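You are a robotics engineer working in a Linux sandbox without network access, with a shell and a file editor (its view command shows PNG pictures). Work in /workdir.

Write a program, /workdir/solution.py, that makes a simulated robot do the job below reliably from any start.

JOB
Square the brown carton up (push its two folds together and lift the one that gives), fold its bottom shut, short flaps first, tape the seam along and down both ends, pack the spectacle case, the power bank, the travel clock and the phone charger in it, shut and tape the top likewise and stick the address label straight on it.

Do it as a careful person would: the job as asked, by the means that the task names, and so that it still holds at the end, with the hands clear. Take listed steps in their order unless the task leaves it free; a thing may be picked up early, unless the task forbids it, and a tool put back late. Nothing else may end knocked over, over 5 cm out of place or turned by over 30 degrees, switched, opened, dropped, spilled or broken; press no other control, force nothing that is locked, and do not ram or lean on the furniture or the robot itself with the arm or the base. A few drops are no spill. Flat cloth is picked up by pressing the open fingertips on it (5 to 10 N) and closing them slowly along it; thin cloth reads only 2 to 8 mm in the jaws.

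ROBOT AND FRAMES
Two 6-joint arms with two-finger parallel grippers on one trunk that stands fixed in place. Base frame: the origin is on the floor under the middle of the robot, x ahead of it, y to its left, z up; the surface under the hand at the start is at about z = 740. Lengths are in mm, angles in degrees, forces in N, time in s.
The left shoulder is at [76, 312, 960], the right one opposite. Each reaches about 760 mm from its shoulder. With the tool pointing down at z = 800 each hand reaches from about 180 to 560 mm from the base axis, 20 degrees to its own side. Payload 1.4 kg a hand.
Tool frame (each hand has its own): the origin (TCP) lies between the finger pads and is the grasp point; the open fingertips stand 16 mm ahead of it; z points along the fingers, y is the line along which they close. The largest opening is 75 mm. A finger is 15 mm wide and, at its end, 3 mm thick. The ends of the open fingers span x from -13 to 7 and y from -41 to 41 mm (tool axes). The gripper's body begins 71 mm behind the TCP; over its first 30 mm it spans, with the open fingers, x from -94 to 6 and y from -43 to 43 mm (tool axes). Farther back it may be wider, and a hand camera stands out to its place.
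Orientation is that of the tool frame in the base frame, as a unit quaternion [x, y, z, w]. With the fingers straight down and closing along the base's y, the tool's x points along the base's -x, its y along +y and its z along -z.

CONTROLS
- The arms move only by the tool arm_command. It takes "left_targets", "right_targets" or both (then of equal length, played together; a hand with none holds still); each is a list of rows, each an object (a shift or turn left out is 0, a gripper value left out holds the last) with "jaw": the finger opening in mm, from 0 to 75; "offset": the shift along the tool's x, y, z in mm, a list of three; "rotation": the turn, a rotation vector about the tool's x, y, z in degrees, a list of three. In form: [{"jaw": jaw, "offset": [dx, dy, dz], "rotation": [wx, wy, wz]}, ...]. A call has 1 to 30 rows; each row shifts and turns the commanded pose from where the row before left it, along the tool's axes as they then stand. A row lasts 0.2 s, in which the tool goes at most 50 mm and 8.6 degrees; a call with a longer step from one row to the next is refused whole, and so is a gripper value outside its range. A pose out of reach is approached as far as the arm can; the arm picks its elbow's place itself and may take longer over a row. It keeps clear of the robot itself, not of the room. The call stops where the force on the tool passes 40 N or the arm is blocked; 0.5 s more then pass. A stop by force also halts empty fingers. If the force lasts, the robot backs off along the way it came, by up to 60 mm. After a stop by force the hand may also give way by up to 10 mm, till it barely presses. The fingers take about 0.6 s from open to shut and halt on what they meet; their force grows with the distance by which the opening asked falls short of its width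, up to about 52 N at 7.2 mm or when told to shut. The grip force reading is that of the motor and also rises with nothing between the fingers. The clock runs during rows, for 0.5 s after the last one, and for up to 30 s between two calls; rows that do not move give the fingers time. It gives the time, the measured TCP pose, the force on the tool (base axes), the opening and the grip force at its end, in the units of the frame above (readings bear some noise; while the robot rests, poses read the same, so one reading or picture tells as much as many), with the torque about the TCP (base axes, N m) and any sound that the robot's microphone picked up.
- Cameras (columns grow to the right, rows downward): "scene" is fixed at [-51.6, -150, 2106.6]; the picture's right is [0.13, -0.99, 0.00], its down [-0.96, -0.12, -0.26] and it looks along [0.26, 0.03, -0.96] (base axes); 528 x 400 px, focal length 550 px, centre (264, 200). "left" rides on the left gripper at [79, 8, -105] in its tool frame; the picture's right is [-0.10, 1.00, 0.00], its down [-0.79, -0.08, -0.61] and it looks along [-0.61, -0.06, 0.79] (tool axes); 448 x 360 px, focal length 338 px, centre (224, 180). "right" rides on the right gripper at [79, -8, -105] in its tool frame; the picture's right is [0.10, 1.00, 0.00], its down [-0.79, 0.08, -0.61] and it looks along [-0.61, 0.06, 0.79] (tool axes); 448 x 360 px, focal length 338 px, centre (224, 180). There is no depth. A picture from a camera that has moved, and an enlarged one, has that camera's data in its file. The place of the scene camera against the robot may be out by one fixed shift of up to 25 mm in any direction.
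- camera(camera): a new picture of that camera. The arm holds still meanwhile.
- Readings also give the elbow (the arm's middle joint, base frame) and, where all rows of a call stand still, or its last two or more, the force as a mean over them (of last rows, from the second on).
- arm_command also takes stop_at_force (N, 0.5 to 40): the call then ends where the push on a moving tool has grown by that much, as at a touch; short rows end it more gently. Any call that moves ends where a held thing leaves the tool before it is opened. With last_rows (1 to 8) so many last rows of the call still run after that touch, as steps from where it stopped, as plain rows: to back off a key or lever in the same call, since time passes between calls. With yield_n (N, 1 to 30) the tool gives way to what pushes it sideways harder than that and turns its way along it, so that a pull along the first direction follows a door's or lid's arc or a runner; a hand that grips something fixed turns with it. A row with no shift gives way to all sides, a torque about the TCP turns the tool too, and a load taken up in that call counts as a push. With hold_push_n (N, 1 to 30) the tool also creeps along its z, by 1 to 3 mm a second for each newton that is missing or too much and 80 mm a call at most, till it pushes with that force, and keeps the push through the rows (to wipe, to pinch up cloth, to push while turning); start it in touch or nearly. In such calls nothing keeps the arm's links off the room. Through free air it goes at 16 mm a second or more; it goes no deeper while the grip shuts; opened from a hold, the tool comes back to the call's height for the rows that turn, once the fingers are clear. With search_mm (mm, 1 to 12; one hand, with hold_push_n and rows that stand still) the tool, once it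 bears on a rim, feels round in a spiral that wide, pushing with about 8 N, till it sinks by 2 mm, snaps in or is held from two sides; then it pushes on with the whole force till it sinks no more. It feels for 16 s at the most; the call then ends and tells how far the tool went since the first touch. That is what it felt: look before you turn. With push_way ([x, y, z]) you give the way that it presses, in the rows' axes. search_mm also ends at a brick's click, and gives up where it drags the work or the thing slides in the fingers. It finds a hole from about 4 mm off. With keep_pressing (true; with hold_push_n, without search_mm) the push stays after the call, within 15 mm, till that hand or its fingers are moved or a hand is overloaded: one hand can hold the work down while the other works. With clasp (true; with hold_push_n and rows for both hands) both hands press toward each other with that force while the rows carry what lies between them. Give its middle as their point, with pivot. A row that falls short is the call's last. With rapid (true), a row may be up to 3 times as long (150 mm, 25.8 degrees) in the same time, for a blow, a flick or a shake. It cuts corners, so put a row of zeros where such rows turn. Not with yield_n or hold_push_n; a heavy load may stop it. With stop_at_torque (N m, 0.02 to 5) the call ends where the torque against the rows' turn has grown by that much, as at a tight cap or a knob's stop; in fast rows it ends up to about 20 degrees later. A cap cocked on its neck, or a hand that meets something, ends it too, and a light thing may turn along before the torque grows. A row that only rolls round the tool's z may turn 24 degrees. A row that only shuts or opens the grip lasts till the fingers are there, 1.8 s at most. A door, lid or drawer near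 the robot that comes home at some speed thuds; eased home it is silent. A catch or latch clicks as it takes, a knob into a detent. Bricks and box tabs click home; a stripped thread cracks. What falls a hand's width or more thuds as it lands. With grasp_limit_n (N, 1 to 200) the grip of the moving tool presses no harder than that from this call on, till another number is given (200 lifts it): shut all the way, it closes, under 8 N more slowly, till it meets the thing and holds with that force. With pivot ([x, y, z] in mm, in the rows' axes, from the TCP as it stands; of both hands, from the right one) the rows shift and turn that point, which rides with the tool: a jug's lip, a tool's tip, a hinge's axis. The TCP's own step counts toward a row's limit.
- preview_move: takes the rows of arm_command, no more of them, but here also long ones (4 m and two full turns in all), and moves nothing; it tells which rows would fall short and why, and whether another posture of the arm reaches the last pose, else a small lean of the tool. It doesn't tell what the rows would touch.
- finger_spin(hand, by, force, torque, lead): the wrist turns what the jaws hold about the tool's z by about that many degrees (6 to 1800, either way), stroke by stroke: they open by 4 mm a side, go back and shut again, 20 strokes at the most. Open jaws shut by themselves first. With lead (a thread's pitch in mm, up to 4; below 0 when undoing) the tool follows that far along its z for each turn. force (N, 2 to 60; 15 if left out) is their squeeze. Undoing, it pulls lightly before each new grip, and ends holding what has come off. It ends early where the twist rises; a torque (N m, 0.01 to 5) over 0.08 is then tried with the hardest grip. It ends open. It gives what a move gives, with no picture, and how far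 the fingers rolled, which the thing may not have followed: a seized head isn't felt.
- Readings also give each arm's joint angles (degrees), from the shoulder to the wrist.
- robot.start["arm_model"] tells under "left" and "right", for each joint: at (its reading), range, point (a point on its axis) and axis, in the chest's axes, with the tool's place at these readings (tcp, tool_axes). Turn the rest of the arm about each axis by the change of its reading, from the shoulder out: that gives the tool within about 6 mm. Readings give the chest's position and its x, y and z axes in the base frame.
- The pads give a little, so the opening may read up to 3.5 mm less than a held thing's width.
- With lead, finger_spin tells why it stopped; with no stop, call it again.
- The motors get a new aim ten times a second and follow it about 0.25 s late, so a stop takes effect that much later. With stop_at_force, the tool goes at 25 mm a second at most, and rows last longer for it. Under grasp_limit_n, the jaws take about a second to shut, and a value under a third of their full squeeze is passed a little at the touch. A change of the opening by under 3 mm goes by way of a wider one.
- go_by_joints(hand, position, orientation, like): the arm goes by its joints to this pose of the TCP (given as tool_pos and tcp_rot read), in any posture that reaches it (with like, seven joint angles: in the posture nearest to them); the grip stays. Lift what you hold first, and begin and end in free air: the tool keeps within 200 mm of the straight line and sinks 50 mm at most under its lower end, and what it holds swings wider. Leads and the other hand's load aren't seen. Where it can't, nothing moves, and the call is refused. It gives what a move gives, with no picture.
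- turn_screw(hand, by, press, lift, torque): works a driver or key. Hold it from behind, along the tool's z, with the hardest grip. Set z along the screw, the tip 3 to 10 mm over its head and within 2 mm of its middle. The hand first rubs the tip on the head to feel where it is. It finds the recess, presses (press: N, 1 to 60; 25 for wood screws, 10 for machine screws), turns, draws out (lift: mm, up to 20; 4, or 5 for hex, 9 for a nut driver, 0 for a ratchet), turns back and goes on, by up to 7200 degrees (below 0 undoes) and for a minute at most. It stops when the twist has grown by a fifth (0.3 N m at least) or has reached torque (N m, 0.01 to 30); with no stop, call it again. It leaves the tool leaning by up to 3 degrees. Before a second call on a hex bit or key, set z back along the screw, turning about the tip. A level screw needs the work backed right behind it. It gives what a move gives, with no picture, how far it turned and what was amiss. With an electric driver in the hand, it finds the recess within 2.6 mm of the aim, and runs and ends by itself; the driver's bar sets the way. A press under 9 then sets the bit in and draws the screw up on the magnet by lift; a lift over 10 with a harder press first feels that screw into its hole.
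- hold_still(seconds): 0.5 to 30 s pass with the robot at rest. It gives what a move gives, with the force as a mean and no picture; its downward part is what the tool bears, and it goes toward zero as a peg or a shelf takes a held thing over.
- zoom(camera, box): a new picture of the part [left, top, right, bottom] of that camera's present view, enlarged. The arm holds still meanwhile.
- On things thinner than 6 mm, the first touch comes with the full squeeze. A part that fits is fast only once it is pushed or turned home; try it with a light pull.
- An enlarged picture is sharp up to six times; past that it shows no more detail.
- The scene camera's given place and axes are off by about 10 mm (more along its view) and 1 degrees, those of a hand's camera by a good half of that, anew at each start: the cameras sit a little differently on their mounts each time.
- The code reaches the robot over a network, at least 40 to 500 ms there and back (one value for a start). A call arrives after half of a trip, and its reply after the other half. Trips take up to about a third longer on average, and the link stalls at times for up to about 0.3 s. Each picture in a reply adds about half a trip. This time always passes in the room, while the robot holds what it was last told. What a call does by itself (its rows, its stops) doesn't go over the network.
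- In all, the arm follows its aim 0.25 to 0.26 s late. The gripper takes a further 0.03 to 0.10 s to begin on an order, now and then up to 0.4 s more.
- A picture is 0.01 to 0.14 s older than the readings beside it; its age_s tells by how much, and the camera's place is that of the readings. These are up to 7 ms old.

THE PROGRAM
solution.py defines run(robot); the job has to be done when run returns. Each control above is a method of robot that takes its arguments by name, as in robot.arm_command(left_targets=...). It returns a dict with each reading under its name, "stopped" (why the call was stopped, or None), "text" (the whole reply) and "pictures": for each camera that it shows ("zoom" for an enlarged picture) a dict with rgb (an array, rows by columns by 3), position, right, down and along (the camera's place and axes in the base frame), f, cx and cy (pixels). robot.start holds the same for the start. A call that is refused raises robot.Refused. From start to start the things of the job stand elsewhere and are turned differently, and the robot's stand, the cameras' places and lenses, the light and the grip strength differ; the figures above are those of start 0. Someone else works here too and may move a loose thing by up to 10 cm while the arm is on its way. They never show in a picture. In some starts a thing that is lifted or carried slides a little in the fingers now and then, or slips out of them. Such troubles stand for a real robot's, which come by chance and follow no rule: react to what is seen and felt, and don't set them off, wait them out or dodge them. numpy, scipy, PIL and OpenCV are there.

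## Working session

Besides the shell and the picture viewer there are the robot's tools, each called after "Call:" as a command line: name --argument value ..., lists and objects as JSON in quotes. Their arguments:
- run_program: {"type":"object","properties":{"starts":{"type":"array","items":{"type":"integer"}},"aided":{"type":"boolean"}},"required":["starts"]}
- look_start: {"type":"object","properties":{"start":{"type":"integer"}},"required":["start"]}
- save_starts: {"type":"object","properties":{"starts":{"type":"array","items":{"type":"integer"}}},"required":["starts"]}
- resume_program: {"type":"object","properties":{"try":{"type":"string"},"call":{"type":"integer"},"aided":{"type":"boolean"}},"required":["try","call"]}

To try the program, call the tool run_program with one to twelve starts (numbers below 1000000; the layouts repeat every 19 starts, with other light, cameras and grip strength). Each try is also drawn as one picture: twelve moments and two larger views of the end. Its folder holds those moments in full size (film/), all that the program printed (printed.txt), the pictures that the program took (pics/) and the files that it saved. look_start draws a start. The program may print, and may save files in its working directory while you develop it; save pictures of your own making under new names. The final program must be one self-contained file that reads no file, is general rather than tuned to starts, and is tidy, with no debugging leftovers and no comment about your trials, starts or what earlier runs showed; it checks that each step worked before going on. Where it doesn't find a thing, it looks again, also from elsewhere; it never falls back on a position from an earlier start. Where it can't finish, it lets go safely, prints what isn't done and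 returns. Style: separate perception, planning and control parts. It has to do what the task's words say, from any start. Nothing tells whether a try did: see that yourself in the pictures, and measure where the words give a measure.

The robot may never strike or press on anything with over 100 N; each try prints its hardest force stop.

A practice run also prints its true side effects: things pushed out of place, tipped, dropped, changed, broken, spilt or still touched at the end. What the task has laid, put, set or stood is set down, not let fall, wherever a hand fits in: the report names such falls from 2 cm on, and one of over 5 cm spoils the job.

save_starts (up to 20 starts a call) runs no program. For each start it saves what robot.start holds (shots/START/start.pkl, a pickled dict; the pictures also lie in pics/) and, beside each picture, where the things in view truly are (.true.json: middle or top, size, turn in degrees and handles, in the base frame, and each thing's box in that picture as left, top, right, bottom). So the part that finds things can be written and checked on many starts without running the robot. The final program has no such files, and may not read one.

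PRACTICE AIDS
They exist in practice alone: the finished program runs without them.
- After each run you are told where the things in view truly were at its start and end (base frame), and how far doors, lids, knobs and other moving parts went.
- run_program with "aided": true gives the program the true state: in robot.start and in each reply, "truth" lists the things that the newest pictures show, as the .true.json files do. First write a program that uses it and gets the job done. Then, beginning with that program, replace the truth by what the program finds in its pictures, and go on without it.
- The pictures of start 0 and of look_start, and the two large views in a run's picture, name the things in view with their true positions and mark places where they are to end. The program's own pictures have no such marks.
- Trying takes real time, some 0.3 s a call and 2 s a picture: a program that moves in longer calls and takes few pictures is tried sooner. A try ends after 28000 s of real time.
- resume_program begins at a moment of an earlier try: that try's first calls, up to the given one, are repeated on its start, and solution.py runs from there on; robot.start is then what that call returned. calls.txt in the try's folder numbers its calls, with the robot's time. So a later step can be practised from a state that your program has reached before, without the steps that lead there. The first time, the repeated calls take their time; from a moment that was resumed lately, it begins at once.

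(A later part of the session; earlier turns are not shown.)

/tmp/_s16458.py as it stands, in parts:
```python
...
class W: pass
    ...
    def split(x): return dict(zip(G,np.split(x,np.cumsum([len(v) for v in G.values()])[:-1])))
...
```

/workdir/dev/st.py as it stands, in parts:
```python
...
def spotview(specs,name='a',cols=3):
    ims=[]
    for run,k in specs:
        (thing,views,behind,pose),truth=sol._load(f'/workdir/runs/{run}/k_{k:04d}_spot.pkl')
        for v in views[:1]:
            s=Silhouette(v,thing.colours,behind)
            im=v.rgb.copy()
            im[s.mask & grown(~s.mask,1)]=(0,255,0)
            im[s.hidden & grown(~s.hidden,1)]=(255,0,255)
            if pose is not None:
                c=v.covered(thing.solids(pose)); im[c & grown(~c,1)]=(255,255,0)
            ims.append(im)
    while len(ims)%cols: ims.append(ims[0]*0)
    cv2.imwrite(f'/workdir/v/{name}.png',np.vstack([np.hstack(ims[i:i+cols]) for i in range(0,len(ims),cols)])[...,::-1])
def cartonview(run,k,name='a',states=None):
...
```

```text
truly, at the start (base frame, mm): spectacle case middle [427.0, 91.0, 757.0], turned -119.0 degrees; brown carton inside top [440.0, -264.0, 818.0], turned -89.0 degrees; power bank middle [577.0, 191.0, 751.0], turned 172.0 degrees; travel clock middle [466.0, -63.0, 753.0], turned 156.0 degrees; address label middle [683.0, 41.0, 815.0], turned -95.0 degrees; brown carton left bottom flap middle [399.0, -229.0, 748.0], turned to 0.0 degrees (shut 90.0, open 0.0); brown carton front bottom flap middle [396.0, -265.0, 742.0], turned to 0.0 degrees (shut 90.0, open 0.0); brown carton left wall middle [484.0, -228.0, 748.0], turned to 2.0 degrees (shut 90.0, open 0.0); brown carton back bottom flap middle [398.0, -415.0, 751.0], turned to 0.0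 degrees (shut 90.0, open 0.0); brown carton left top flap middle [569.0, -227.0, 748.0], turned to 0.0 degrees (shut 90.0, open 0.0); brown carton back wall middle [487.0, -413.0, 751.0], turned to 178.0 degrees (shut 90.0, open 0.0); brown carton front top flap middle [574.0, -262.0, 742.0], turned to 0.0 degrees (shut 90.0, open 0.0); brown carton back top flap middle [576.0, -412.0, 751.0], turned to 0.0 degrees (shut 90.0, open 0.0); carton leaflet middle [705.0, -270.0, 883.0], turned -92.0 degrees
truly, at the end (base frame, mm): brown carton middle [489.0, -121.0, 792.0], turned -89.0 degrees; address label middle [382.0, -115.0, 846.0], turned -178.0 degrees; brown carton right top flap middle [414.0, -196.0, 839.0], turned to 90.0 degrees (shut 90.0, open 0.0); brown carton right wall middle [415.0, -235.0, 792.0], turned to 89.9 degrees (shut 90.0, open 0.0); brown carton back top flap middle [374.0, -124.0, 843.0], turned to 90.3 degrees (shut 90.0, open 0.0); brown carton back wall middle [336.0, -125.0, 792.0], turned to 90.1 degrees (shut 90.0, open 0.0); brown carton front top flap middle [451.0, -122.0, 843.0], turned to 90.2 degrees (shut 90.0, open 0.0); brown carton left top flap middle [411.0, -49.0, 839.0], turned to 90.0 degrees (shut 90.0, open 0.0); red tape gun middle [525.0, -640.0, 769.0], turned 29.0 degrees
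truly, parts that move: brown carton left bottom flap turns from 90 (shut) to 0 (open) degrees: 0 at the start, 0 to 157.8 on the way, 89.7 at the end; brown carton front bottom flap turns from 90 (shut) to 0 (open) degrees: 0 at the start, 0 to 90.7 on the way, 90 at the end; brown carton left wall turns from 90 (shut) to 0 (open) degrees: 2 at the start, 2 to 135 on the way, 89.9 at the end; brown carton back bottom flap turns from 90 (shut) to 0 (open) degrees: 0 at the start, 0 to 90.7 on the way, 90 at the end; brown carton left top flap turns from 90 (shut) to 0 (open) degrees: 0 at the start, 0 to 138.5 on the way, 90 at the end; brown carton back wall turns from 90 (shut) to 0 (open) degrees: 178 at the start, 45 to 178 on the way, 90.1 at the end; brown carton front top flap turns from 90 (shut) to 0 (open) degrees: 0 at the start, -2.1 to 90.3 on the way, 90.2 at the end; brown carton back top flap turns from 90 (shut) to 0 (open) degrees: 0 at the start, 0 to 90.3 on the way, 90.3 at the end
Setback: stopped in row 1 (right hand): the held thing left the tool; the commanded pose is now the measured one
Setback: stopped in row 10 (right hand): the held thing left the tool; the commanded pose is now the measured one
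Setback: stopped in row 11 (left hand): the held thing left the tool; the commanded pose is now the measured one
The carton is packed, taped and labelled.

start 194: the program ran to its end; ended at 1636 s after 725 calls; force stops 0; side effects: none; picture: runs/117_start194/film.png
truly, at the start (base frame, mm): spectacle case middle [428.0, 152.0, 757.0], turned -109.0 degrees; brown carton inside top [326.0, -250.0, 818.0], turned -101.0 degrees; power bank middle [299.0, -6.0, 751.0], turned 149.0 degrees; travel clock middle [418.0, -35.0, 753.0], turned 119.0 degrees; phone charger middle [609.0, 191.0, 754.0], turned -96.0 degrees; address label middle [589.0, 67.0, 815.0], turned -86.0 degrees; brown carton left bottom flap middle [293.0, -208.0, 748.0], turned to 0.0 degrees (shut 90.0, open 0.0); brown carton front bottom flap middle [282.0, -242.0, 742.0], turned to 0.0 degrees (shut 90.0, open 0.0); brown carton left wall middle [376.0, -225.0, 748.0], turned to 2.0 degrees (shut 90.0, open 0.0); brown carton back bottom flap middle [253.0, -389.0, 751.0], turned to 0.0 degrees (shut 90.0, open 0.0); brown carton back wall middle [340.0, -406.0, 751.0], turned to 178.0 degrees (shut 90.0, open 0.0); brown carton left top flap middle [460.0, -241.0, 748.0], turned to 0.0 degrees (shut 90.0, open 0.0); brown carton front top flap middle [457.0, -276.0, 742.0], turned to 0.0 degrees (shut 90.0, open 0.0); brown carton back top flap middle [427.0, -423.0, 751.0], turned to 0.0 degrees (shut 90.0, open 0.0); carton leaflet middle [598.0, -236.0, 883.0], turned -87.0 degrees; red tape gun middle [456.0, -578.0, 769.0], turned -7.0 degrees
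truly, at the end (base frame, mm): brown carton middle [500.0, -114.0, 792.0], turned -88.0 degrees; address label middle [390.0, -110.0, 845.0], turned -176.0 degrees; brown carton right top flap middle [425.0, -190.0, 839.0], turned to 90.0 degrees (shut 90.0, open 0.0); brown carton right wall middle [426.0, -228.0, 792.0], turned to 89.9 degrees (shut 90.0, open 0.0); brown carton back top flap middle [384.0, -117.0, 843.0], turned to 90.3 degrees (shut 90.0, open 0.0); brown carton back wall middle [346.0, -119.0, 792.0], turned to 90.1 degrees (shut 90.0, open 0.0); brown carton front top flap middle [461.0, -115.0, 843.0], turned to 90.2 degrees (shut 90.0, open 0.0); carton leaflet middle [603.0, -236.0, 883.0], turned -88.0 degrees; red tape gun middle [473.0, -585.0, 769.0], turned -8.0 degrees; brown carton left top flap middle [421.0, -43.0, 839.0], turned to 90.0 degrees (shut 90.0, open 0.0)
truly, parts that move: brown carton left bottom flap turns from 90 (shut) to 0 (open) degrees: 0 at the start, 0 to 156.5 on the way, 89.7 at the end; brown carton front bottom flap turns from 90 (shut) to 0 (open) degrees: 0 at the start, 0 to 90.6 on the way, 90 at the end; brown carton left wall turns from 90 (shut) to 0 (open) degrees: 2 at the start, 2 to 135.1 on the way, 89.9 at the end; brown carton back bottom flap turns from 90 (shut) to 0 (open) degrees: 0 at the start, 0 to 90.6 on the way, 90 at the end; brown carton back wall turns from 90 (shut) to 0 (open) degrees: 178 at the start, 45 to 178 on the way, 90.1 at the end; brown carton left top flap turns from 90 (shut) to 0 (open) degrees: 0 at the start, 0 to 138.6 on the way, 90 at the end; brown carton front top flap turns from 90 (shut) to 0 (open) degrees: 0 at the start, -1.4 to 90.3 on the way, 90.2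 at the end; brown carton back top flap turns from 90 (shut) to 0 (open) degrees: 0 at the start, -0.3 to 90.3 on the way, 90.3 at the end
Setback: the tape did not run on
The carton is packed, taped and labelled.

start 195: the program ran to its end; ended at 1470 s after 671 calls; force stops 0; side effects: none; picture: runs/117_start195/film.png
truly, at the start (base frame, mm): spectacle case middle [461.0, 238.0, 757.0], turned -118.0 degrees; brown carton inside top [375.0, -224.0, 818.0], turned -105.0 degrees; power bank middle [452.0, 32.0, 751.0], turned -114.0 degrees; travel clock middle [332.0, 158.0, 753.0], turned 22.0 degrees; phone charger middle [466.0, 133.0, 754.0], turned -9.0 degrees; address label middle [606.0, 150.0, 815.0], turned -81.0 degrees; brown carton left bottom flap middle [345.0, -180.0, 748.0], turned to 0.0 degrees (shut 90.0, open 0.0); brown carton front bottom flap middle [332.0, -212.0, 742.0], turned to 0.0 degrees (shut 90.0, open 0.0); brown carton left wall middle [427.0, -202.0, 748.0], turned to 2.0 degrees (shut 90.0, open 0.0); brown carton back bottom flap middle [292.0, -357.0, 751.0], turned to 0.0 degrees (shut 90.0, open 0.0); brown carton back wall middle [378.0, -381.0, 751.0], turned to 178.0 degrees (shut 90.0, open 0.0); brown carton left top flap middle [509.0, -225.0, 748.0], turned to 0.0 degrees (shut 90.0, open 0.0); brown carton front top flap middle [503.0, -260.0, 742.0], turned to 0.0 degrees (shut 90.0, open 0.0); brown carton back top flap middle [463.0, -404.0, 751.0], turned to 0.0 degrees (shut 90.0, open 0.0); carton leaflet middle [657.0, -279.0, 883.0], turned -90.0 degrees
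truly, at the end (base frame, mm): brown carton middle [497.0, -119.0, 792.0], turned -89.0 degrees; address label middle [391.0, -112.0, 845.0], turned -179.0 degrees; brown carton right top flap middle [421.0, -195.0, 837.0], turned to 92.8 degrees (shut 90.0, open 0.0); brown carton right wall middle [422.0, -233.0, 792.0], turned to 88.8 degrees (shut 90.0, open 0.0); brown carton back top flap middle [382.0, -124.0, 843.0], turned to 90.3 degrees (shut 90.0, open 0.0); brown carton back wall middle [344.0, -124.0, 792.0], turned to 91.2 degrees (shut 90.0, open 0.0); brown carton front top flap middle [459.0, -119.0, 843.0], turned to 90.2 degrees (shut 90.0, open 0.0); brown carton left top flap middle [420.0, -48.0, 839.0], turned to 90.0 degrees (shut 90.0, open 0.0); carton leaflet middle [657.0, -279.0, 883.0], turned -90.0 degrees; red tape gun middle [548.0, -601.0, 769.0], turned 1.0 degrees
truly, parts that move: brown carton left bottom flap turns from 90 (shut) to 0 (open) degrees: 0 at the start, 0 to 155.6 on the way, 89.7 at the end; brown carton front bottom flap turns from 90 (shut) to 0 (open) degrees: 0 at the start, 0 to 90.5 on the way, 90 at the end; brown carton left wall turns from 90 (shut) to 0 (open) degrees: 2 at the start, 2 to 135 on the way, 88.8 at the end; brown carton back bottom flap turns from 90 (shut) to 0 (open) degrees: 0 at the start, 0 to 90.5 on the way, 90 at the end; brown carton back wall turns from 90 (shut) to 0 (open) degrees: 178 at the start, 45 to 178 on the way, 91.2 at the end; brown carton left top flap turns from 90 (shut) to 0 (open) degrees: 0 at the start, 0 to 138.5 on the way, 90 at the end; brown carton front top flap turns from 90 (shut) to 0 (open) degrees: 0 at the start, -1.7 to 90.4 on the way, 90.2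 at the end; brown carton back top flap turns from 90 (shut) to 0 (open) degrees: 0 at the start, 0 to 90.5 on the way, 90.3 at the end
The carton is packed, taped and labelled.

start 196: the program ran to its end; ended at 1533 s after 711 calls; force stops 0; side effects: none; picture: runs/117_start196/film.png
truly, at the start (base frame, mm): brown carton middle [440.0, -145.0, 742.0], turned -90.0 degrees; spectacle case middle [343.0, 205.0, 757.0], turned -122.0 degrees; brown carton inside top [395.0, -145.0, 818.0], turned -90.0 degrees; power bank middle [301.0, 35.0, 751.0], turned -4.0 degrees; travel clock middle [444.0, 99.0, 753.0], turned -10.0 degrees; phone charger middle [460.0, 14.0, 754.0], turned -93.0 degrees; address label middle [610.0, 120.0, 815.0], turned -90.0 degrees; brown carton front bottom flap middle [351.0, -145.0, 742.0], turned to 0.0 degrees (shut 90.0, open 0.0); brown carton left bottom flap middle [355.0, -110.0, 748.0], turned to 0.0 degrees (shut 90.0, open 0.0); brown carton back bottom flap middle [351.0, -295.0, 751.0], turned to 0.0 degrees (shut 90.0, open 0.0); brown carton left wall middle [440.0, -110.0, 748.0], turned to 2.0 degrees (shut 90.0, open 0.0); brown carton back wall middle [440.0, -295.0, 751.0], turned to 178.0 degrees (shut 90.0, open 0.0); brown carton left top flap middle [525.0, -110.0, 748.0], turned to 0.0 degrees (shut 90.0, open 0.0); brown carton front top flap middle [529.0, -145.0, 742.0], turned to 0.0 degrees (shut 90.0, open 0.0); brown carton back top flap middle [529.0, -295.0, 751.0], turned to 0.0 degrees (shut 90.0, open 0.0); carton leaflet middle [669.0, -210.0, 883.0], turned -90.0 degrees
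truly, at the end (base frame, mm): brown carton middle [493.0, -122.0, 792.0], turned -89.0 degrees; address label middle [386.0, -111.0, 845.0], turned -179.0 degrees; brown carton right top flap middle [418.0, -197.0, 839.0], turned to 89.9 degrees (shut 90.0, open 0.0); brown carton right wall middle [419.0, -235.0, 792.0], turned to 90.0 degrees (shut 90.0, open 0.0); brown carton back top flap middle [378.0, -124.0, 843.0], turned to 90.2 degrees (shut 90.0, open 0.0); brown carton back wall middle [340.0, -125.0, 792.0], turned to 90.0 degrees (shut 90.0, open 0.0); brown carton front top flap middle [455.0, -122.0, 843.0], turned to 90.1 degrees (shut 90.0, open 0.0); red tape gun middle [478.0, -545.0, 769.0], turned 6.0 degrees; brown carton left top flap middle [415.0, -50.0, 839.0], turned to 89.9 degrees (shut 90.0, open 0.0)
truly, parts that move: brown carton front bottom flap turns from 90 (shut) to 0 (open) degrees: 0 at the start, -0.1 to 90.6 on the way, 90 at the end; brown carton left bottom flap turns from 90 (shut) to 0 (open) degrees: 0 at the start, 0 to 155.3 on the way, 89.7 at the end; brown carton back bottom flap turns from 90 (shut) to 0 (open) degrees: 0 at the start, 0 to 90.6 on the way, 90 at the end; brown carton left wall turns from 90 (shut) to 0 (open) degrees: 2 at the start, 2 to 135 on the way, 90 at the end; brown carton back wall turns from 90 (shut) to 0 (open) degrees: 178 at the start, 45 to 178 on the way, 90 at the end; brown carton left top flap turns from 90 (shut) to 0 (open) degrees: 0 at the start, 0 to 138.6 on the way, 89.9 at the end; brown carton front top flap turns from 90 (shut) to 0 (open) degrees: 0 at the start, -1.1 to 90.3 on the way, 90.1 at the end; brown carton back top flap turns from 90 (shut) to 0 (open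) degrees: 0 at the start, 0 to 90.3 on the way, 90.2 at the end
The carton is packed, taped and labelled.

start 200: the program ran to its end; ended at 1610 s after 708 calls; force stops 0; side effects: none; picture: runs/117_start200/film.png
truly, at the start (base frame, mm): spectacle case middle [283.0, 146.0, 757.0], turned 116.0 degrees; brown carton inside top [255.0, -232.0, 818.0], turned -88.0 degrees; power bank middle [271.0, -17.0, 751.0], turned -13.0 degrees; travel clock middle [429.0, -52.0, 753.0], turned -176.0 degrees; phone charger middle [440.0, 164.0, 754.0], turned -82.0 degrees; address label middle [521.0, 60.0, 815.0], turned -94.0 degrees; brown carton front top flap middle [388.0, -227.0, 742.0], turned to 0.0 degrees (shut 90.0, open 0.0); brown carton left top flap middle [383.0, -192.0, 748.0], turned to 0.0 degrees (shut 90.0, open 0.0); carton leaflet middle [564.0, -310.0, 883.0], turned -91.0 degrees; brown carton left wall middle [298.0, -195.0, 748.0], turned to 2.0 degrees (shut 90.0, open 0.0); brown carton back top flap middle [394.0, -377.0, 751.0], turned to 0.0 degrees (shut 90.0, open 0.0); brown carton back wall middle [306.0, -380.0, 751.0], turned to 178.0 degrees (shut 90.0, open 0.0); brown carton front bottom flap middle [211.0, -234.0, 742.0], turned to 0.0 degrees (shut 90.0, open 0.0); brown carton left bottom flap middle [213.0, -199.0, 748.0], turned to 0.0 degrees (shut 90.0, open 0.0); brown carton back bottom flap middle [217.0, -384.0, 751.0], turned to 0.0 degrees (shut 90.0, open 0.0); label feeder middle [547.0, 58.0, 777.0], turned -94.0 degrees
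truly, at the end (base frame, mm): brown carton middle [477.0, -123.0, 792.0], turned -89.0 degrees; address label middle [372.0, -110.0, 845.0], turned -179.0 degrees; brown carton right top flap middle [402.0, -198.0, 838.0], turned to 92.4 degrees (shut 90.0, open 0.0); brown carton right wall middle [402.0, -236.0, 792.0], turned to 89.7 degrees (shut 90.0, open 0.0); brown carton back top flap middle [362.0, -125.0, 843.0], turned to 90.3 degrees (shut 90.0, open 0.0); carton leaflet middle [564.0, -310.0, 883.0], turned -91.0 degrees; brown carton back wall middle [324.0, -126.0, 792.0], turned to 90.3 degrees (shut 90.0, open 0.0); brown carton front top flap middle [439.0, -123.0, 843.0], turned to 90.3 degrees (shut 90.0, open 0.0); brown carton left top flap middle [400.0, -51.0, 839.0], turned to 90.0 degrees (shut 90.0, open 0.0); red tape gun middle [450.0, -665.0, 769.0], turned -13.0 degrees; brown carton left wall middle [399.0, -12.0, 792.0], turned to 89.7 degrees (shut 90.0, open 0.0)
truly, parts that move: brown carton front top flap turns from 90 (shut) to 0 (open) degrees: 0 at the start, -1.5 to 90.5 on the way, 90.3 at the end; brown carton left top flap turns from 90 (shut) to 0 (open) degrees: 0 at the start, -0.1 to 138.6 on the way, 90 at the end; brown carton left wall turns from 90 (shut) to 0 (open) degrees: 2 at the start, 2 to 135 on the way, 89.7 at the end; brown carton back top flap turns from 90 (shut) to 0 (open) degrees: 0 at the start, -2 to 90.5 on the way, 90.3 at the end; brown carton back wall turns from 90 (shut) to 0 (open) degrees: 178 at the start, 45 to 178 on the way, 90.3 at the end; brown carton front bottom flap turns from 90 (shut) to 0 (open) degrees: 0 at the start, 0 to 90.6 on the way, 90 at the end; brown carton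 left bottom flap turns from 90 (shut) to 0 (open) degrees: 0 at the start, 0 to 154.9 on the way, 89.7 at the end; brown carton back bottom flap turns from 90 (shut) to 0 (open) degrees: 0 at the start, 0 to 90.6 on the way, 90 at the end
The carton is packed, taped and labelled.

start 202: the program ran to its end; ended at 1476 s after 682 calls; force stops 0; side effects: none; picture: runs/117_start202/film.png
truly, at the start (base frame, mm): spectacle case middle [369.0, 173.0, 757.0], turned 14.0 degrees; brown carton inside top [445.0, -195.0, 818.0], turned -90.0 degrees; power bank middle [445.0, 24.0, 751.0], turned 100.0 degrees; travel clock middle [546.0, 218.0, 753.0], turned -15.0 degrees; phone charger middle [571.0, 114.0, 754.0], turned 31.0 degrees; address label middle [660.0, 70.0, 815.0], turned -90.0 degrees; brown carton front bottom flap middle [401.0, -195.0, 742.0], turned to 0.0 degrees (shut 90.0, open 0.0); brown carton left bottom flap middle [405.0, -160.0, 748.0], turned to 0.0 degrees (shut 90.0, open 0.0); brown carton back bottom flap middle [401.0, -345.0, 751.0], turned to 0.0 degrees (shut 90.0, open 0.0); brown carton left wall middle [490.0, -160.0, 748.0], turned to 2.0 degrees (shut 90.0, open 0.0); brown carton back wall middle [490.0, -345.0, 751.0], turned to 178.0 degrees (shut 90.0, open 0.0); brown carton left top flap middle [575.0, -160.0, 748.0], turned to 0.0 degrees (shut 90.0, open 0.0); brown carton front top flap middle [579.0, -195.0, 742.0], turned to 0.0 degrees (shut 90.0, open 0.0); brown carton back top flap middle [579.0, -345.0, 751.0], turned to 0.0 degrees (shut 90.0, open 0.0); carton leaflet middle [718.0, -260.0, 883.0], turned -90.0 degrees
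truly, at the end (base frame, mm): brown carton middle [489.0, -121.0, 792.0], turned -90.0 degrees; address label middle [379.0, -115.0, 845.0], turned 180.0 degrees; brown carton right top flap middle [412.0, -195.0, 839.0], turned to 90.3 degrees (shut 90.0, open 0.0); brown carton right wall middle [412.0, -233.0, 792.0], turned to 90.0 degrees (shut 90.0, open 0.0); brown carton back top flap middle [373.0, -121.0, 843.0], turned to 90.3 degrees (shut 90.0, open 0.0); brown carton back wall middle [335.0, -121.0, 792.0], turned to 90.0 degrees (shut 90.0, open 0.0); brown carton front top flap middle [451.0, -121.0, 843.0], turned to 90.3 degrees (shut 90.0, open 0.0); brown carton left top flap middle [412.0, -47.0, 836.0], turned to 94.4 degrees (shut 90.0, open 0.0); red tape gun middle [532.0, -591.0, 769.0], turned 4.0 degrees
truly, parts that move: brown carton front bottom flap turns from 90 (shut) to 0 (open) degrees: 0 at the start, 0 to 90.7 on the way, 90 at the end; brown carton left bottom flap turns from 90 (shut) to 0 (open) degrees: 0 at the start, 0 to 156.2 on the way, 89.7 at the end; brown carton back bottom flap turns from 90 (shut) to 0 (open) degrees: 0 at the start, 0 to 90.6 on the way, 90 at the end; brown carton left wall turns from 90 (shut) to 0 (open) degrees: 2 at the start, 2 to 135 on the way, 90 at the end; brown carton back wall turns from 90 (shut) to 0 (open) degrees: 178 at the start, 45 to 178 on the way, 90 at the end; brown carton left top flap turns from 90 (shut) to 0 (open) degrees: 0 at the start, 0 to 156.7 on the way, 94.4 at the end; brown carton front top flap turns from 90 (shut) to 0 (open) degrees: 0 at the start, -1.9 to 90.6 on the way, 90.3 at the end; brown carton back top flap turns from 90 (shut) to 0 (open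) degrees: 0 at the start, -0.3 to 90.6 on the way, 90.3 at the end
The carton is packed, taped and labelled.

start 203: the program ran to its end; ended at 1516 s after 682 calls; force stops 0; side effects: none; picture: runs/117_start203/film.png
truly, at the start (base frame, mm): spectacle case middle [377.0, 145.0, 757.0], turned -88.0 degrees; brown carton inside top [420.0, -214.0, 818.0], turned -90.0 degrees; power bank middle [359.0, -1.0, 751.0], turned -166.0 degrees; travel clock middle [492.0, 5.0, 753.0], turned 170.0 degrees; phone charger middle [503.0, 162.0, 754.0], turned -113.0 degrees; address label middle [608.0, 130.0, 815.0], turned -71.0 degrees; brown carton left bottom flap middle [379.0, -179.0, 748.0], turned to 0.0 degrees (shut 90.0, open 0.0); brown carton front bottom flap middle [376.0, -215.0, 742.0], turned to 0.0 degrees (shut 90.0, open 0.0); brown carton left wall middle [464.0, -179.0, 748.0], turned to 2.0 degrees (shut 90.0, open 0.0); brown carton back bottom flap middle [377.0, -364.0, 751.0], turned to 0.0 degrees (shut 90.0, open 0.0); brown carton back wall middle [466.0, -364.0, 751.0], turned to 178.0 degrees (shut 90.0, open 0.0); brown carton left top flap middle [549.0, -178.0, 748.0], turned to 0.0 degrees (shut 90.0, open 0.0); brown carton front top flap middle [553.0, -213.0, 742.0], turned to 0.0 degrees (shut 90.0, open 0.0); brown carton back top flap middle [554.0, -363.0, 751.0], turned to 0.0 degrees (shut 90.0, open 0.0); carton leaflet middle [668.0, -260.0, 883.0], turned -90.0 degrees
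truly, at the end (base frame, mm): brown carton middle [488.0, -128.0, 792.0], turned -89.0 degrees; address label middle [384.0, -119.0, 845.0], turned -178.0 degrees; brown carton right top flap middle [412.0, -203.0, 837.0], turned to 92.7 degrees (shut 90.0, open 0.0); brown carton right wall middle [413.0, -241.0, 792.0], turned to 89.9 degrees (shut 90.0, open 0.0); brown carton back top flap middle [373.0, -130.0, 843.0], turned to 90.3 degrees (shut 90.0, open 0.0); brown carton back wall middle [334.0, -131.0, 792.0], turned to 90.1 degrees (shut 90.0, open 0.0); brown carton front top flap middle [450.0, -129.0, 843.0], turned to 90.2 degrees (shut 90.0, open 0.0); brown carton left top flap middle [410.0, -56.0, 839.0], turned to 90.0 degrees (shut 90.0, open 0.0); red tape gun middle [554.0, -580.0, 769.0], turned 8.0 degrees; carton leaflet middle [668.0, -260.0, 883.0], turned -90.0 degrees
truly, parts that move: brown carton left bottom flap turns from 90 (shut) to 0 (open) degrees: 0 at the start, 0 to 156.9 on the way, 89.7 at the end; brown carton front bottom flap turns from 90 (shut) to 0 (open) degrees: 0 at the start, -0.2 to 90.6 on the way, 90 at the end; brown carton left wall turns from 90 (shut) to 0 (open) degrees: 2 at the start, 2 to 135 on the way, 89.9 at the end; brown carton back bottom flap turns from 90 (shut) to 0 (open) degrees: 0 at the start, 0 to 90.6 on the way, 90 at the end; brown carton back wall turns from 90 (shut) to 0 (open) degrees: 178 at the start, 45 to 178 on the way, 90.1 at the end; brown carton left top flap turns from 90 (shut) to 0 (open) degrees: 0 at the start, 0 to 138.5 on the way, 90 at the end; brown carton front top flap turns from 90 (shut) to 0 (open) degrees: 0 at the start, -4.1 to 90.5 on the way, 90.2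 at the end; brown carton back top flap turns from 90 (shut) to 0 (open) degrees: 0 at the start, 0 to 90.5 on the way, 90.3 at the end
The carton is packed, taped and labelled.

start 205: the program ran to its end; ended at 1706 s after 653 calls; force stops 0; side effects: none; picture: runs/117_start205/film.png
truly, at the start (base frame, mm): brown carton middle [340.0, -245.0, 742.0], turned -90.0 degrees; spectacle case middle [285.0, 133.0, 757.0], turned -29.0 degrees; brown carton inside top [295.0, -245.0, 818.0], turned -90.0 degrees; power bank middle [253.0, -72.0, 751.0], turned -87.0 degrees; travel clock middle [400.0, -81.0, 753.0], turned 34.0 degrees; phone charger middle [400.0, 153.0, 754.0], turned 34.0 degrees; address label middle [510.0, 20.0, 815.0], turned -90.0 degrees; brown carton back wall middle [340.0, -395.0, 751.0], turned to 178.0 degrees (shut 90.0, open 0.0); brown carton back top flap middle [429.0, -395.0, 751.0], turned to 0.0 degrees (shut 90.0, open 0.0); carton leaflet middle [568.0, -310.0, 883.0], turned -90.0 degrees; brown carton back bottom flap middle [251.0, -395.0, 751.0], turned to 0.0 degrees (shut 90.0, open 0.0); brown carton front top flap middle [429.0, -245.0, 742.0], turned to 0.0 degrees (shut 90.0, open 0.0); brown carton left wall middle [340.0, -210.0, 748.0], turned to 2.0 degrees (shut 90.0, open 0.0); brown carton left top flap middle [425.0, -210.0, 748.0], turned to 0.0 degrees (shut 90.0, open 0.0); brown carton front bottom flap middle [251.0, -245.0, 742.0], turned to 0.0 degrees (shut 90.0, open 0.0); brown carton left bottom flap middle [255.0, -210.0, 748.0], turned to 0.0 degrees (shut 90.0, open 0.0)
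truly, at the end (base frame, mm): brown carton middle [467.0, -145.0, 792.0], turned -88.0 degrees; address label middle [361.0, -127.0, 845.0], turned -178.0 degrees; brown carton right top flap middle [393.0, -220.0, 837.0], turned to 92.9 degrees (shut 90.0, open 0.0); brown carton right wall middle [393.0, -258.0, 792.0], turned to 91.0 degrees (shut 90.0, open 0.0); brown carton back top flap middle [351.0, -146.0, 843.0], turned to 90.3 degrees (shut 90.0, open 0.0); brown carton back wall middle [313.0, -147.0, 792.0], turned to 89.0 degrees (shut 90.0, open 0.0); brown carton front top flap middle [429.0, -147.0, 843.0], turned to 90.3 degrees (shut 90.0, open 0.0); carton leaflet middle [568.0, -310.0, 883.0], turned -90.0 degrees; brown carton left top flap middle [387.0, -73.0, 839.0], turned to 90.0 degrees (shut 90.0, open 0.0); red tape gun middle [382.0, -638.0, 769.0], turned 5.0 degrees; brown carton left wall middle [386.0, -35.0, 792.0], turned to 91.0 degrees (shut 90.0, open 0.0)
truly, parts that move: brown carton back wall turns from 90 (shut) to 0 (open) degrees: 178 at the start, 45 to 178 on the way, 89 at the end; brown carton back top flap turns from 90 (shut) to 0 (open) degrees: 0 at the start, -1.8 to 90.4 on the way, 90.3 at the end; brown carton back bottom flap turns from 90 (shut) to 0 (open) degrees: 0 at the start, 0 to 90.6 on the way, 90 at the end; brown carton front top flap turns from 90 (shut) to 0 (open) degrees: 0 at the start, -1 to 90.5 on the way, 90.3 at the end; brown carton left wall turns from 90 (shut) to 0 (open) degrees: 2 at the start, 2 to 135.1 on the way, 91 at the end; brown carton left top flap turns from 90 (shut) to 0 (open) degrees: 0 at the start, 0 to 138.6 on the way, 90 at the end; brown carton front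 bottom flap turns from 90 (shut) to 0 (open) degrees: 0 at the start, 0 to 90.6 on the way, 90 at the end; brown carton left bottom flap turns from 90 (shut) to 0 (open) degrees: 0 at the start, 0 to 156.5 on the way, 89.7 at the end
The carton is packed, taped and labelled.

start 207: the program ran to its end; ended at 1957 s after 825 calls; force stops 0; side effects: none; picture: runs/117_start207/film.png
truly, at the start (base frame, mm): spectacle case middle [544.0, 212.0, 757.0], turned 34.0 degrees; brown carton inside top [394.0, -200.0, 818.0], turned -98.0 degrees; power bank middle [349.0, -17.0, 751.0], turned -18.0 degrees; travel clock middle [403.0, 223.0, 753.0], turned 112.0 degrees; phone charger middle [455.0, 21.0, 754.0], turned -12.0 degrees; address label middle [550.0, 33.0, 815.0], turned -80.0 degrees; brown carton front bottom flap middle [350.0, -194.0, 742.0], turned to 0.0 degrees (shut 90.0, open 0.0); brown carton left bottom flap middle [358.0, -160.0, 748.0], turned to 0.0 degrees (shut 90.0, open 0.0); brown carton back bottom flap middle [330.0, -343.0, 751.0], turned to 0.0 degrees (shut 90.0, open 0.0); brown carton left wall middle [443.0, -171.0, 748.0], turned to 2.0 degrees (shut 90.0, open 0.0); brown carton back wall middle [418.0, -355.0, 751.0], turned to 178.0 degrees (shut 90.0, open 0.0); brown carton front top flap middle [526.0, -218.0, 742.0], turned to 0.0 degrees (shut 90.0, open 0.0); brown carton left top flap middle [527.0, -183.0, 748.0], turned to 0.0 degrees (shut 90.0, open 0.0); brown carton back top flap middle [506.0, -366.0, 751.0], turned to 0.0 degrees (shut 90.0, open 0.0); carton leaflet middle [662.0, -267.0, 883.0], turned -90.0 degrees; label feeder middle [576.0, 38.0, 777.0], turned -80.0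 degrees
truly, at the end (base frame, mm): brown carton middle [490.0, -135.0, 792.0], turned -89.0 degrees; address label middle [382.0, -133.0, 845.0], turned -179.0 degrees; brown carton right top flap middle [415.0, -211.0, 839.0], turned to 90.0 degrees (shut 90.0, open 0.0); brown carton right wall middle [416.0, -249.0, 792.0], turned to 89.7 degrees (shut 90.0, open 0.0); brown carton back top flap middle [375.0, -138.0, 843.0], turned to 90.3 degrees (shut 90.0, open 0.0); brown carton back wall middle [336.0, -139.0, 792.0], turned to 90.3 degrees (shut 90.0, open 0.0); brown carton front top flap middle [452.0, -136.0, 843.0], turned to 90.1 degrees (shut 90.0, open 0.0); brown carton left top flap middle [412.0, -63.0, 839.0], turned to 90.0 degrees (shut 90.0, open 0.0); red tape gun middle [488.0, -610.0, 769.0], turned 23.0 degrees; carton leaflet middle [662.0, -267.0, 883.0], turned -90.0 degrees; brown carton left wall middle [410.0, -25.0, 792.0], turned to 89.7 degrees (shut 90.0, open 0.0)
truly, parts that move: brown carton front bottom flap turns from 90 (shut) to 0 (open) degrees: 0 at the start, 0 to 90.7 on the way, 90 at the end; brown carton left bottom flap turns from 90 (shut) to 0 (open) degrees: 0 at the start, 0 to 154.6 on the way, 89.7 at the end; brown carton back bottom flap turns from 90 (shut) to 0 (open) degrees: 0 at the start, 0 to 90.6 on the way, 90 at the end; brown carton left wall turns from 90 (shut) to 0 (open) degrees: 2 at the start, 2 to 135.1 on the way, 89.7 at the end; brown carton back wall turns from 90 (shut) to 0 (open) degrees: 178 at the start, 45 to 178 on the way, 90.3 at the end; brown carton front top flap turns from 90 (shut) to 0 (open) degrees: 0 at the start, -1.6 to 90.3 on the way, 90.1 at the end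; brown carton left top flap turns from 90 (shut) to 0 (open) degrees: 0 at the start, 0 to 138.6 on the way, 90 at the end; brown carton back top flap turns from 90 (shut) to 0 (open) degrees: 0 at the start, -2.8 to 90.3 on the way, 90.3 at the end
Setback: the tape did not run on
Setback: the tape did not run on
Setback: stopped in row 30 (right hand): the arm was blocked; the commanded pose is now the measured one
The carton is packed, taped and labelled.
```

```bash
cd /workdir; ls runs/117_start190 runs/117_start190/film; ls runs/117_start190/pics | grep png | wc -l; ls runs/117_start190/pics | grep png | tail -70 | tr '\n' ' '; cat dev/mont.py; cat runs/117_start190/printed.txt
```

```text
runs/117_start190:
calls.txt
film
film.png
pics
printed.txt
solution.py

runs/117_start190/film:
00_0s.png
01_48s.png
02_90s.png
03_180s.png
04_288s.png
05_421s.png
06_648s.png
07_843s.png
08_1045s.png
09_1292s.png
10_1512s.png
11_1836s.png
139
335_right.png 344_right.png 388_left.png 389_right.png 400_left.png 401_right.png 413_left.png 414_right.png 418_left.png 424_left.png 437_right.png 446_right.png 461_left.png 462_right.png 466_left.png 473_left.png 485_right.png 494_right.png 511_left.png 512_right.png 517_left.png 522_left.png 534_right.png 541_right.png 558_left.png 559_right.png 563_left.png 568_left.png 581_right.png 590_right.png 604_left.png 605_right.png 618_left.png 619_right.png 636_left.png 637_right.png 655_left.png 656_right.png 664_right.png 668_right.png 673_right.png 704_left.png 705_right.png 708_left.png 709_right.png 717_right.png 721_right.png 724_right.png 727_right.png 732_right.png 757_left.png 758_right.png 761_left.png 762_right.png 765_left.png 766_right.png 774_right.png 777_right.png 781_right.png 786_right.png 826_left.png 827_right.png 831_left.png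 841_right.png 863_right.png 866_right.png 871_right.png 882_right.png 885_left.png 886_right.png #!/usr/bin/env python3
"""mont.py out cols scale files..."""
import sys,cv2,numpy as np,os
out,cols,sc=sys.argv[1],int(sys.argv[2]),float(sys.argv[3])
ims=[]
for f in sys.argv[4:]:
    im=cv2.imread(f)
    if im is None: continue
    im=cv2.resize(im,None,fx=sc,fy=sc,interpolation=cv2.INTER_AREA if sc<1 else cv2.INTER_CUBIC)
    cv2.putText(im,os.path.basename(f)[:-4],(3,14),0,.5,(0,255,255),1); ims.append(im)
H=max(i.shape[0] for i in ims);W=max(i.shape[1] for i in ims)
rows=(len(ims)+cols-1)//cols
M=np.zeros((rows*H,cols*W,3),np.uint8)
for k,i in enumerate(ims): M[k//cols*H:k//cols*H+i.shape[0],k%cols*W:k%cols*W+i.shape[1]]=i
cv2.imwrite('/workdir/v/'+out+'.png',M); print(M.shape)
Setback: stopped in row 13 (left hand): the held thing left the tool; the commanded pose is now the measured one
Setback: the tape did not run on
Setback: the tape did not run on
The carton is packed, taped and labelled.
```

View /workdir/runs/117_start190/film.png

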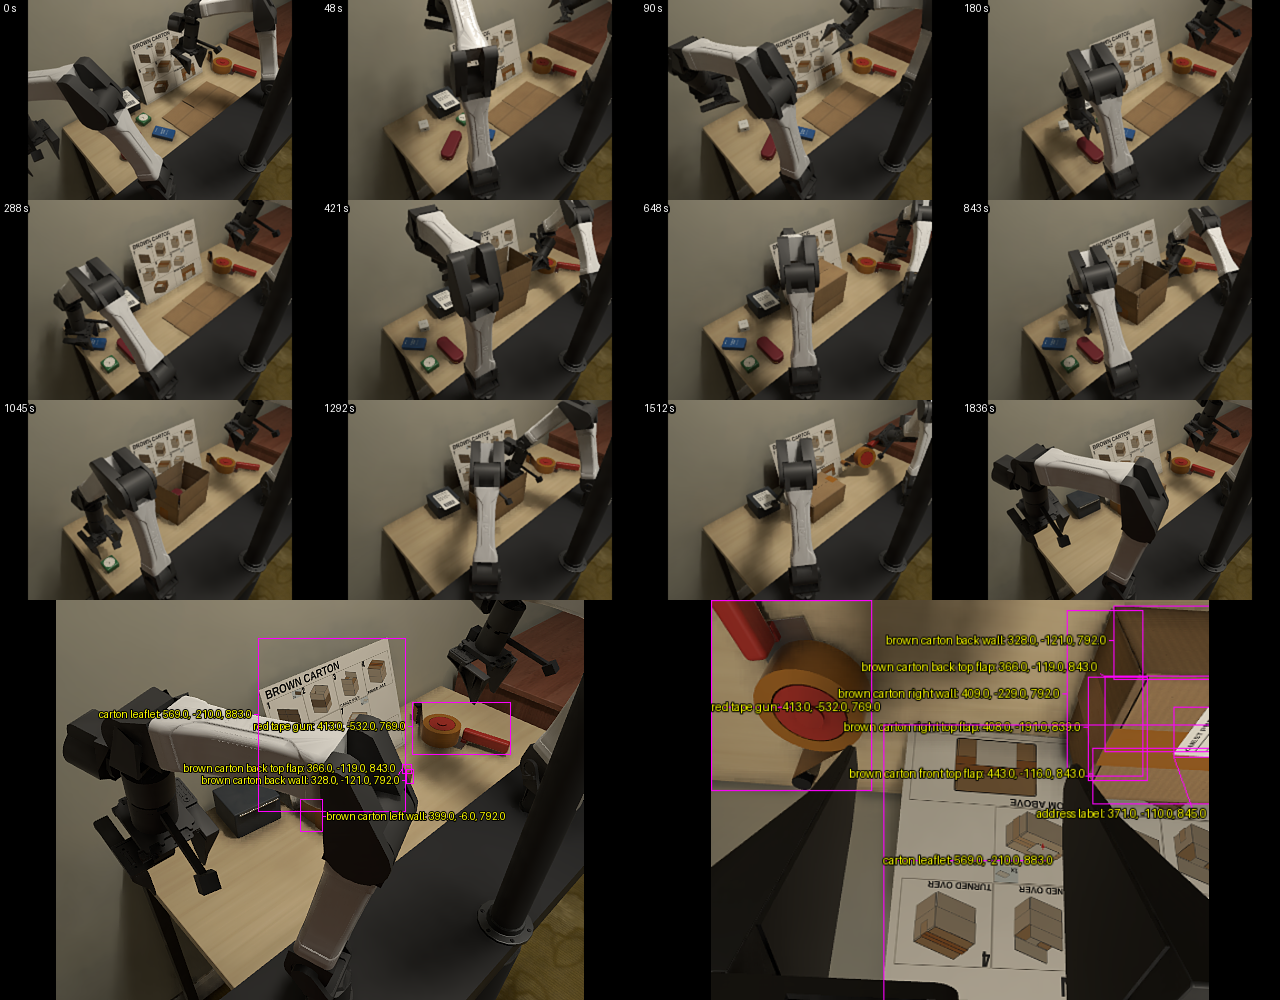

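```bash
cd /workdir && python3 - <<'E'
import glob,cv2,numpy as np
def mont(files,labels,cols,out,sc=1):
    ims=[]
    for f,l in zip(files,labels):
        im=cv2.imread(f); im=cv2.resize(im,None,fx=sc,fy=sc,interpolation=cv2.INTER_AREA)
        im=np.clip(im.astype(float)*(200/np.percentile(im,98)),0,255).astype(np.uint8)
        cv2.putText(im,l,(3,14),0,.5,(0,255,255),1); ims.append(im)
    H,W=ims[0].shape[:2]; rows=(len(ims)+cols-1)//cols
    M=np.zeros((rows*H,cols*W,3),np.uint8)
    for k,i in enumerate(ims): M[k//cols*H:k//cols*H+H,k%cols*W:k%cols*W+W]=i
    cv2.imwrite(out,M)
runs=sorted(glob.glob('runs/117_*'))
for part,name in ((runs[:6],'a'),(runs[6:],'b')):
    fs=[];ls=[]
    for r in part:
        for s in ('left','right'):
            f=sorted(glob.glob(f'{r}/pics/*_{s}.png'))[-1]; fs.append(f); ls.append(r[-3:]+' '+f.split('/')[-1])
    mont(fs,ls,4,f'v/{name}.png',0.9)
E
```

```text
(no output)
```

View /workdir/v/a.png

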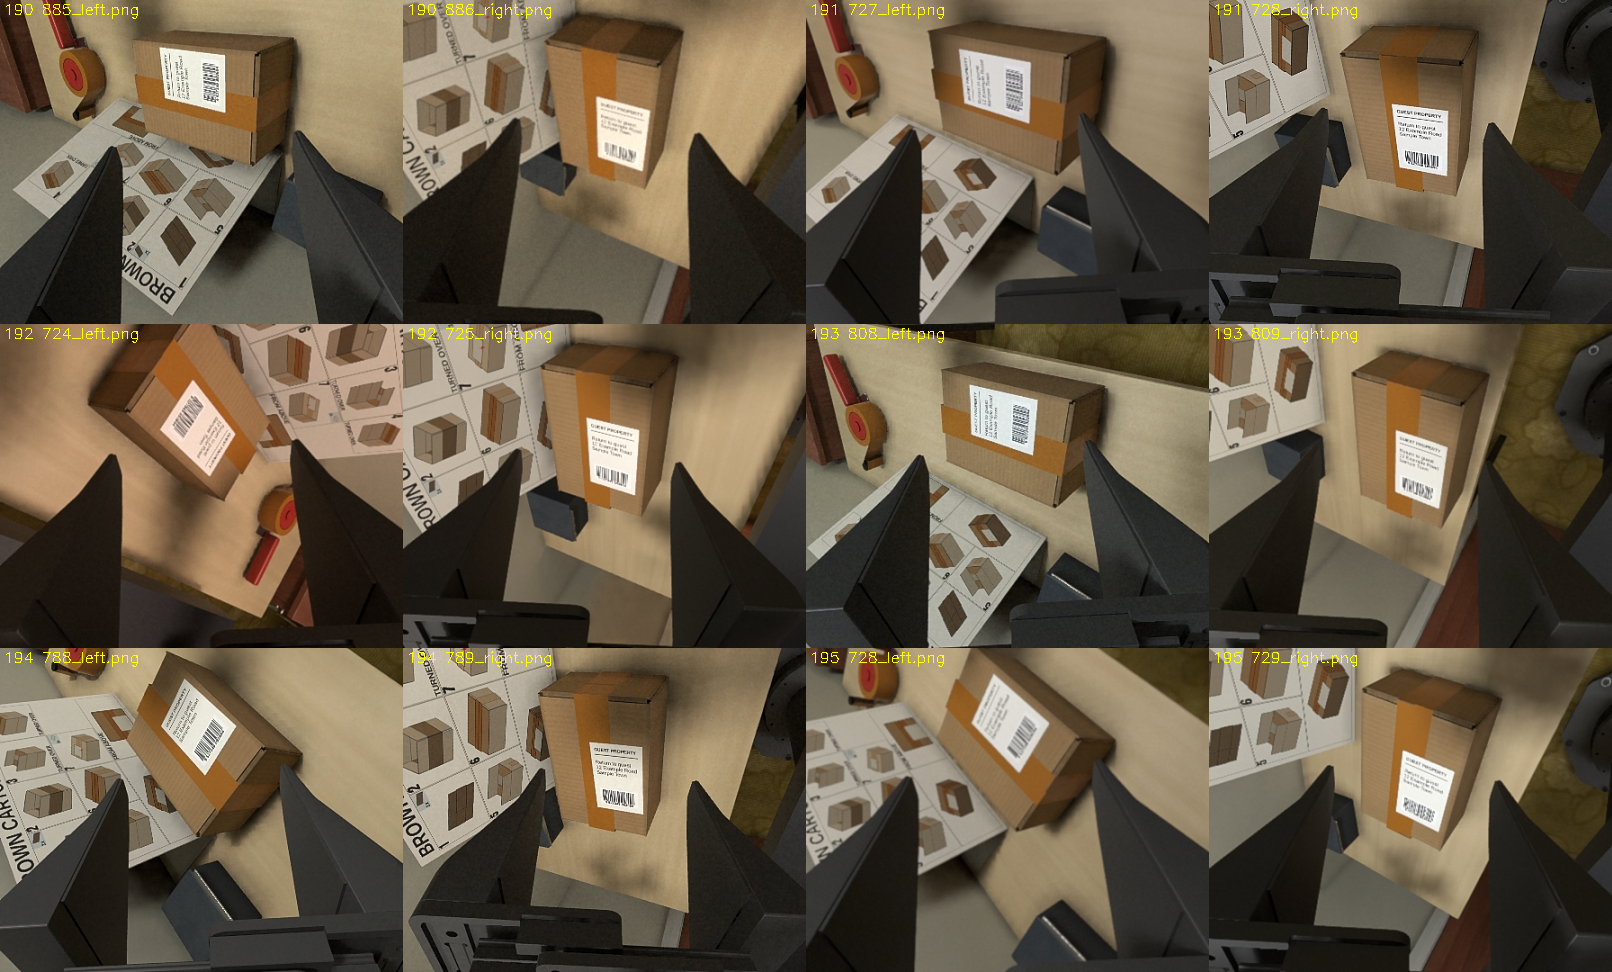

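View /workdir/v/b.png

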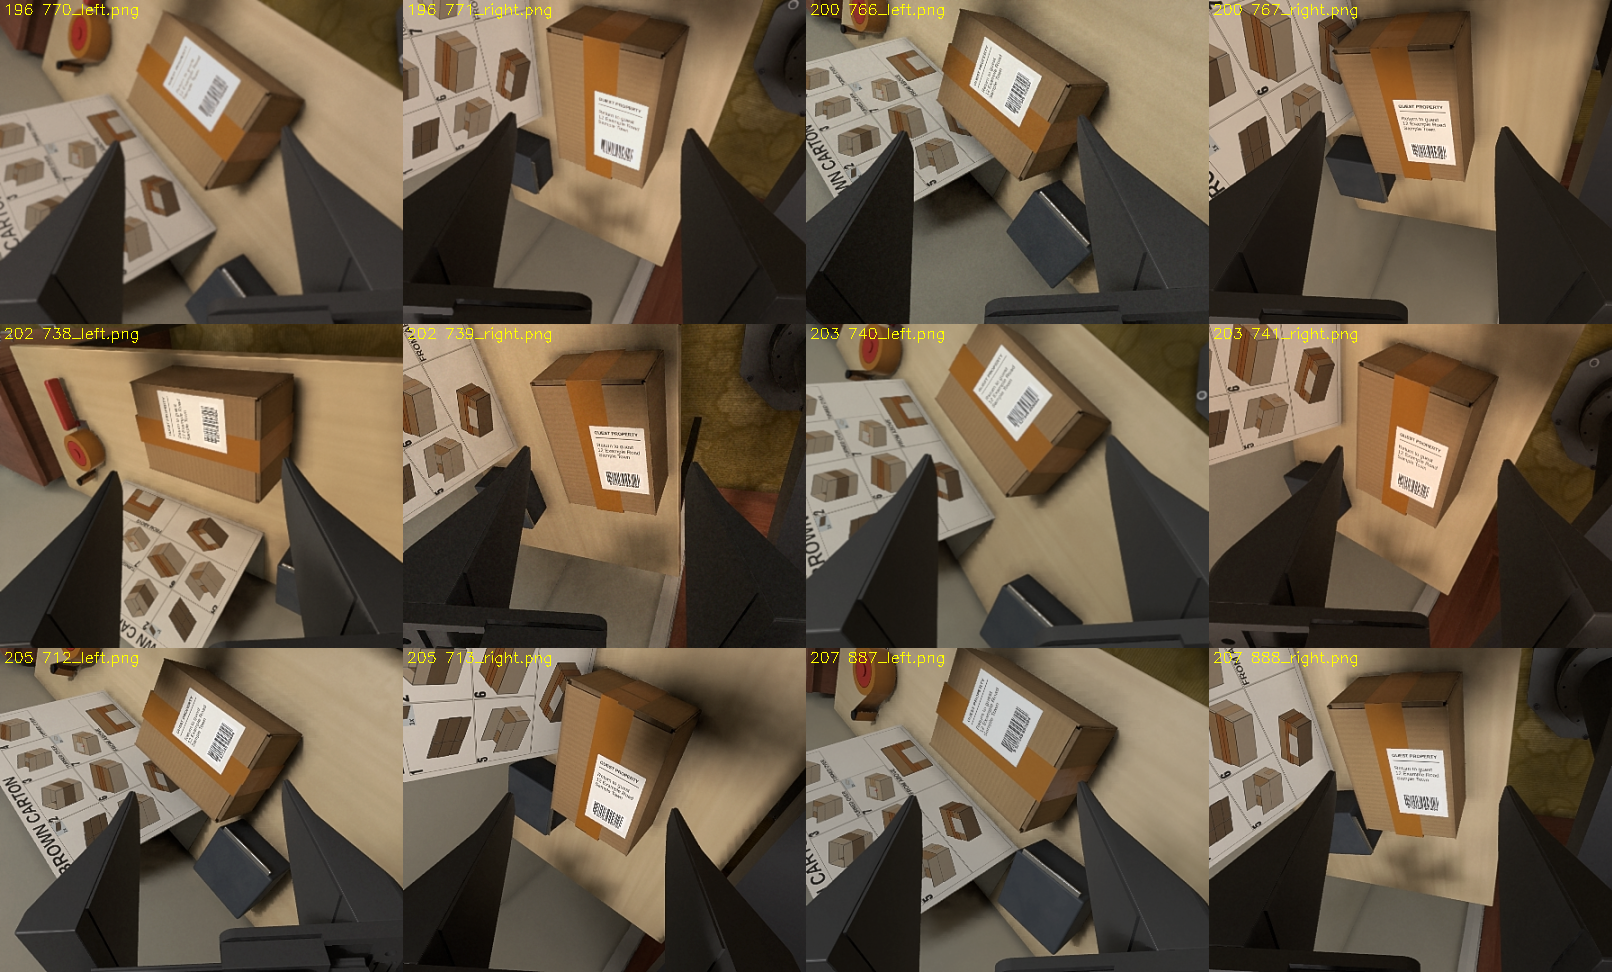

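```bash
cd /workdir; grep -n "28" src/55_movements.py src/70_job.py | head -20; sed -n 1,12p runs/117_start207/calls.txt; grep -n -i "blocked\|left the tool" runs/117_start*/calls.txt | cut -c1-220
```

```text
src/55_movements.py:38:    ANGLES, FORCES = (0, 5, 12, 19, 28, 40, 60, 75, 90), (15, 15, 15, 14, 11, 8, 4, 3, 3)
src/55_movements.py:104:        return [(a.x, a.y, a.yaw, 0, 0), (a.x, a.y, a.yaw, 0, 28), *turning,
src/55_movements.py:334:    SLOTS = {'spectacle case': Slot((27, 0, 0), 7, roll=10), 'power bank': Slot((-19, -43, 0), -28, -6),
src/55_movements.py:369:        return carton.top @ shift(-28, self.y) @ rz(-90)
1 1.0 s go_by_joints
2 1.8 s go_by_joints
3 5.4 s arm_command
4 6.9 s arm_command
5 7.1 s camera
6 7.3 s camera
7 12.0 s arm_command
8 13.5 s arm_command
9 13.7 s camera
10 14.0 s camera
11 17.7 s arm_command
12 19.2 s arm_command
```

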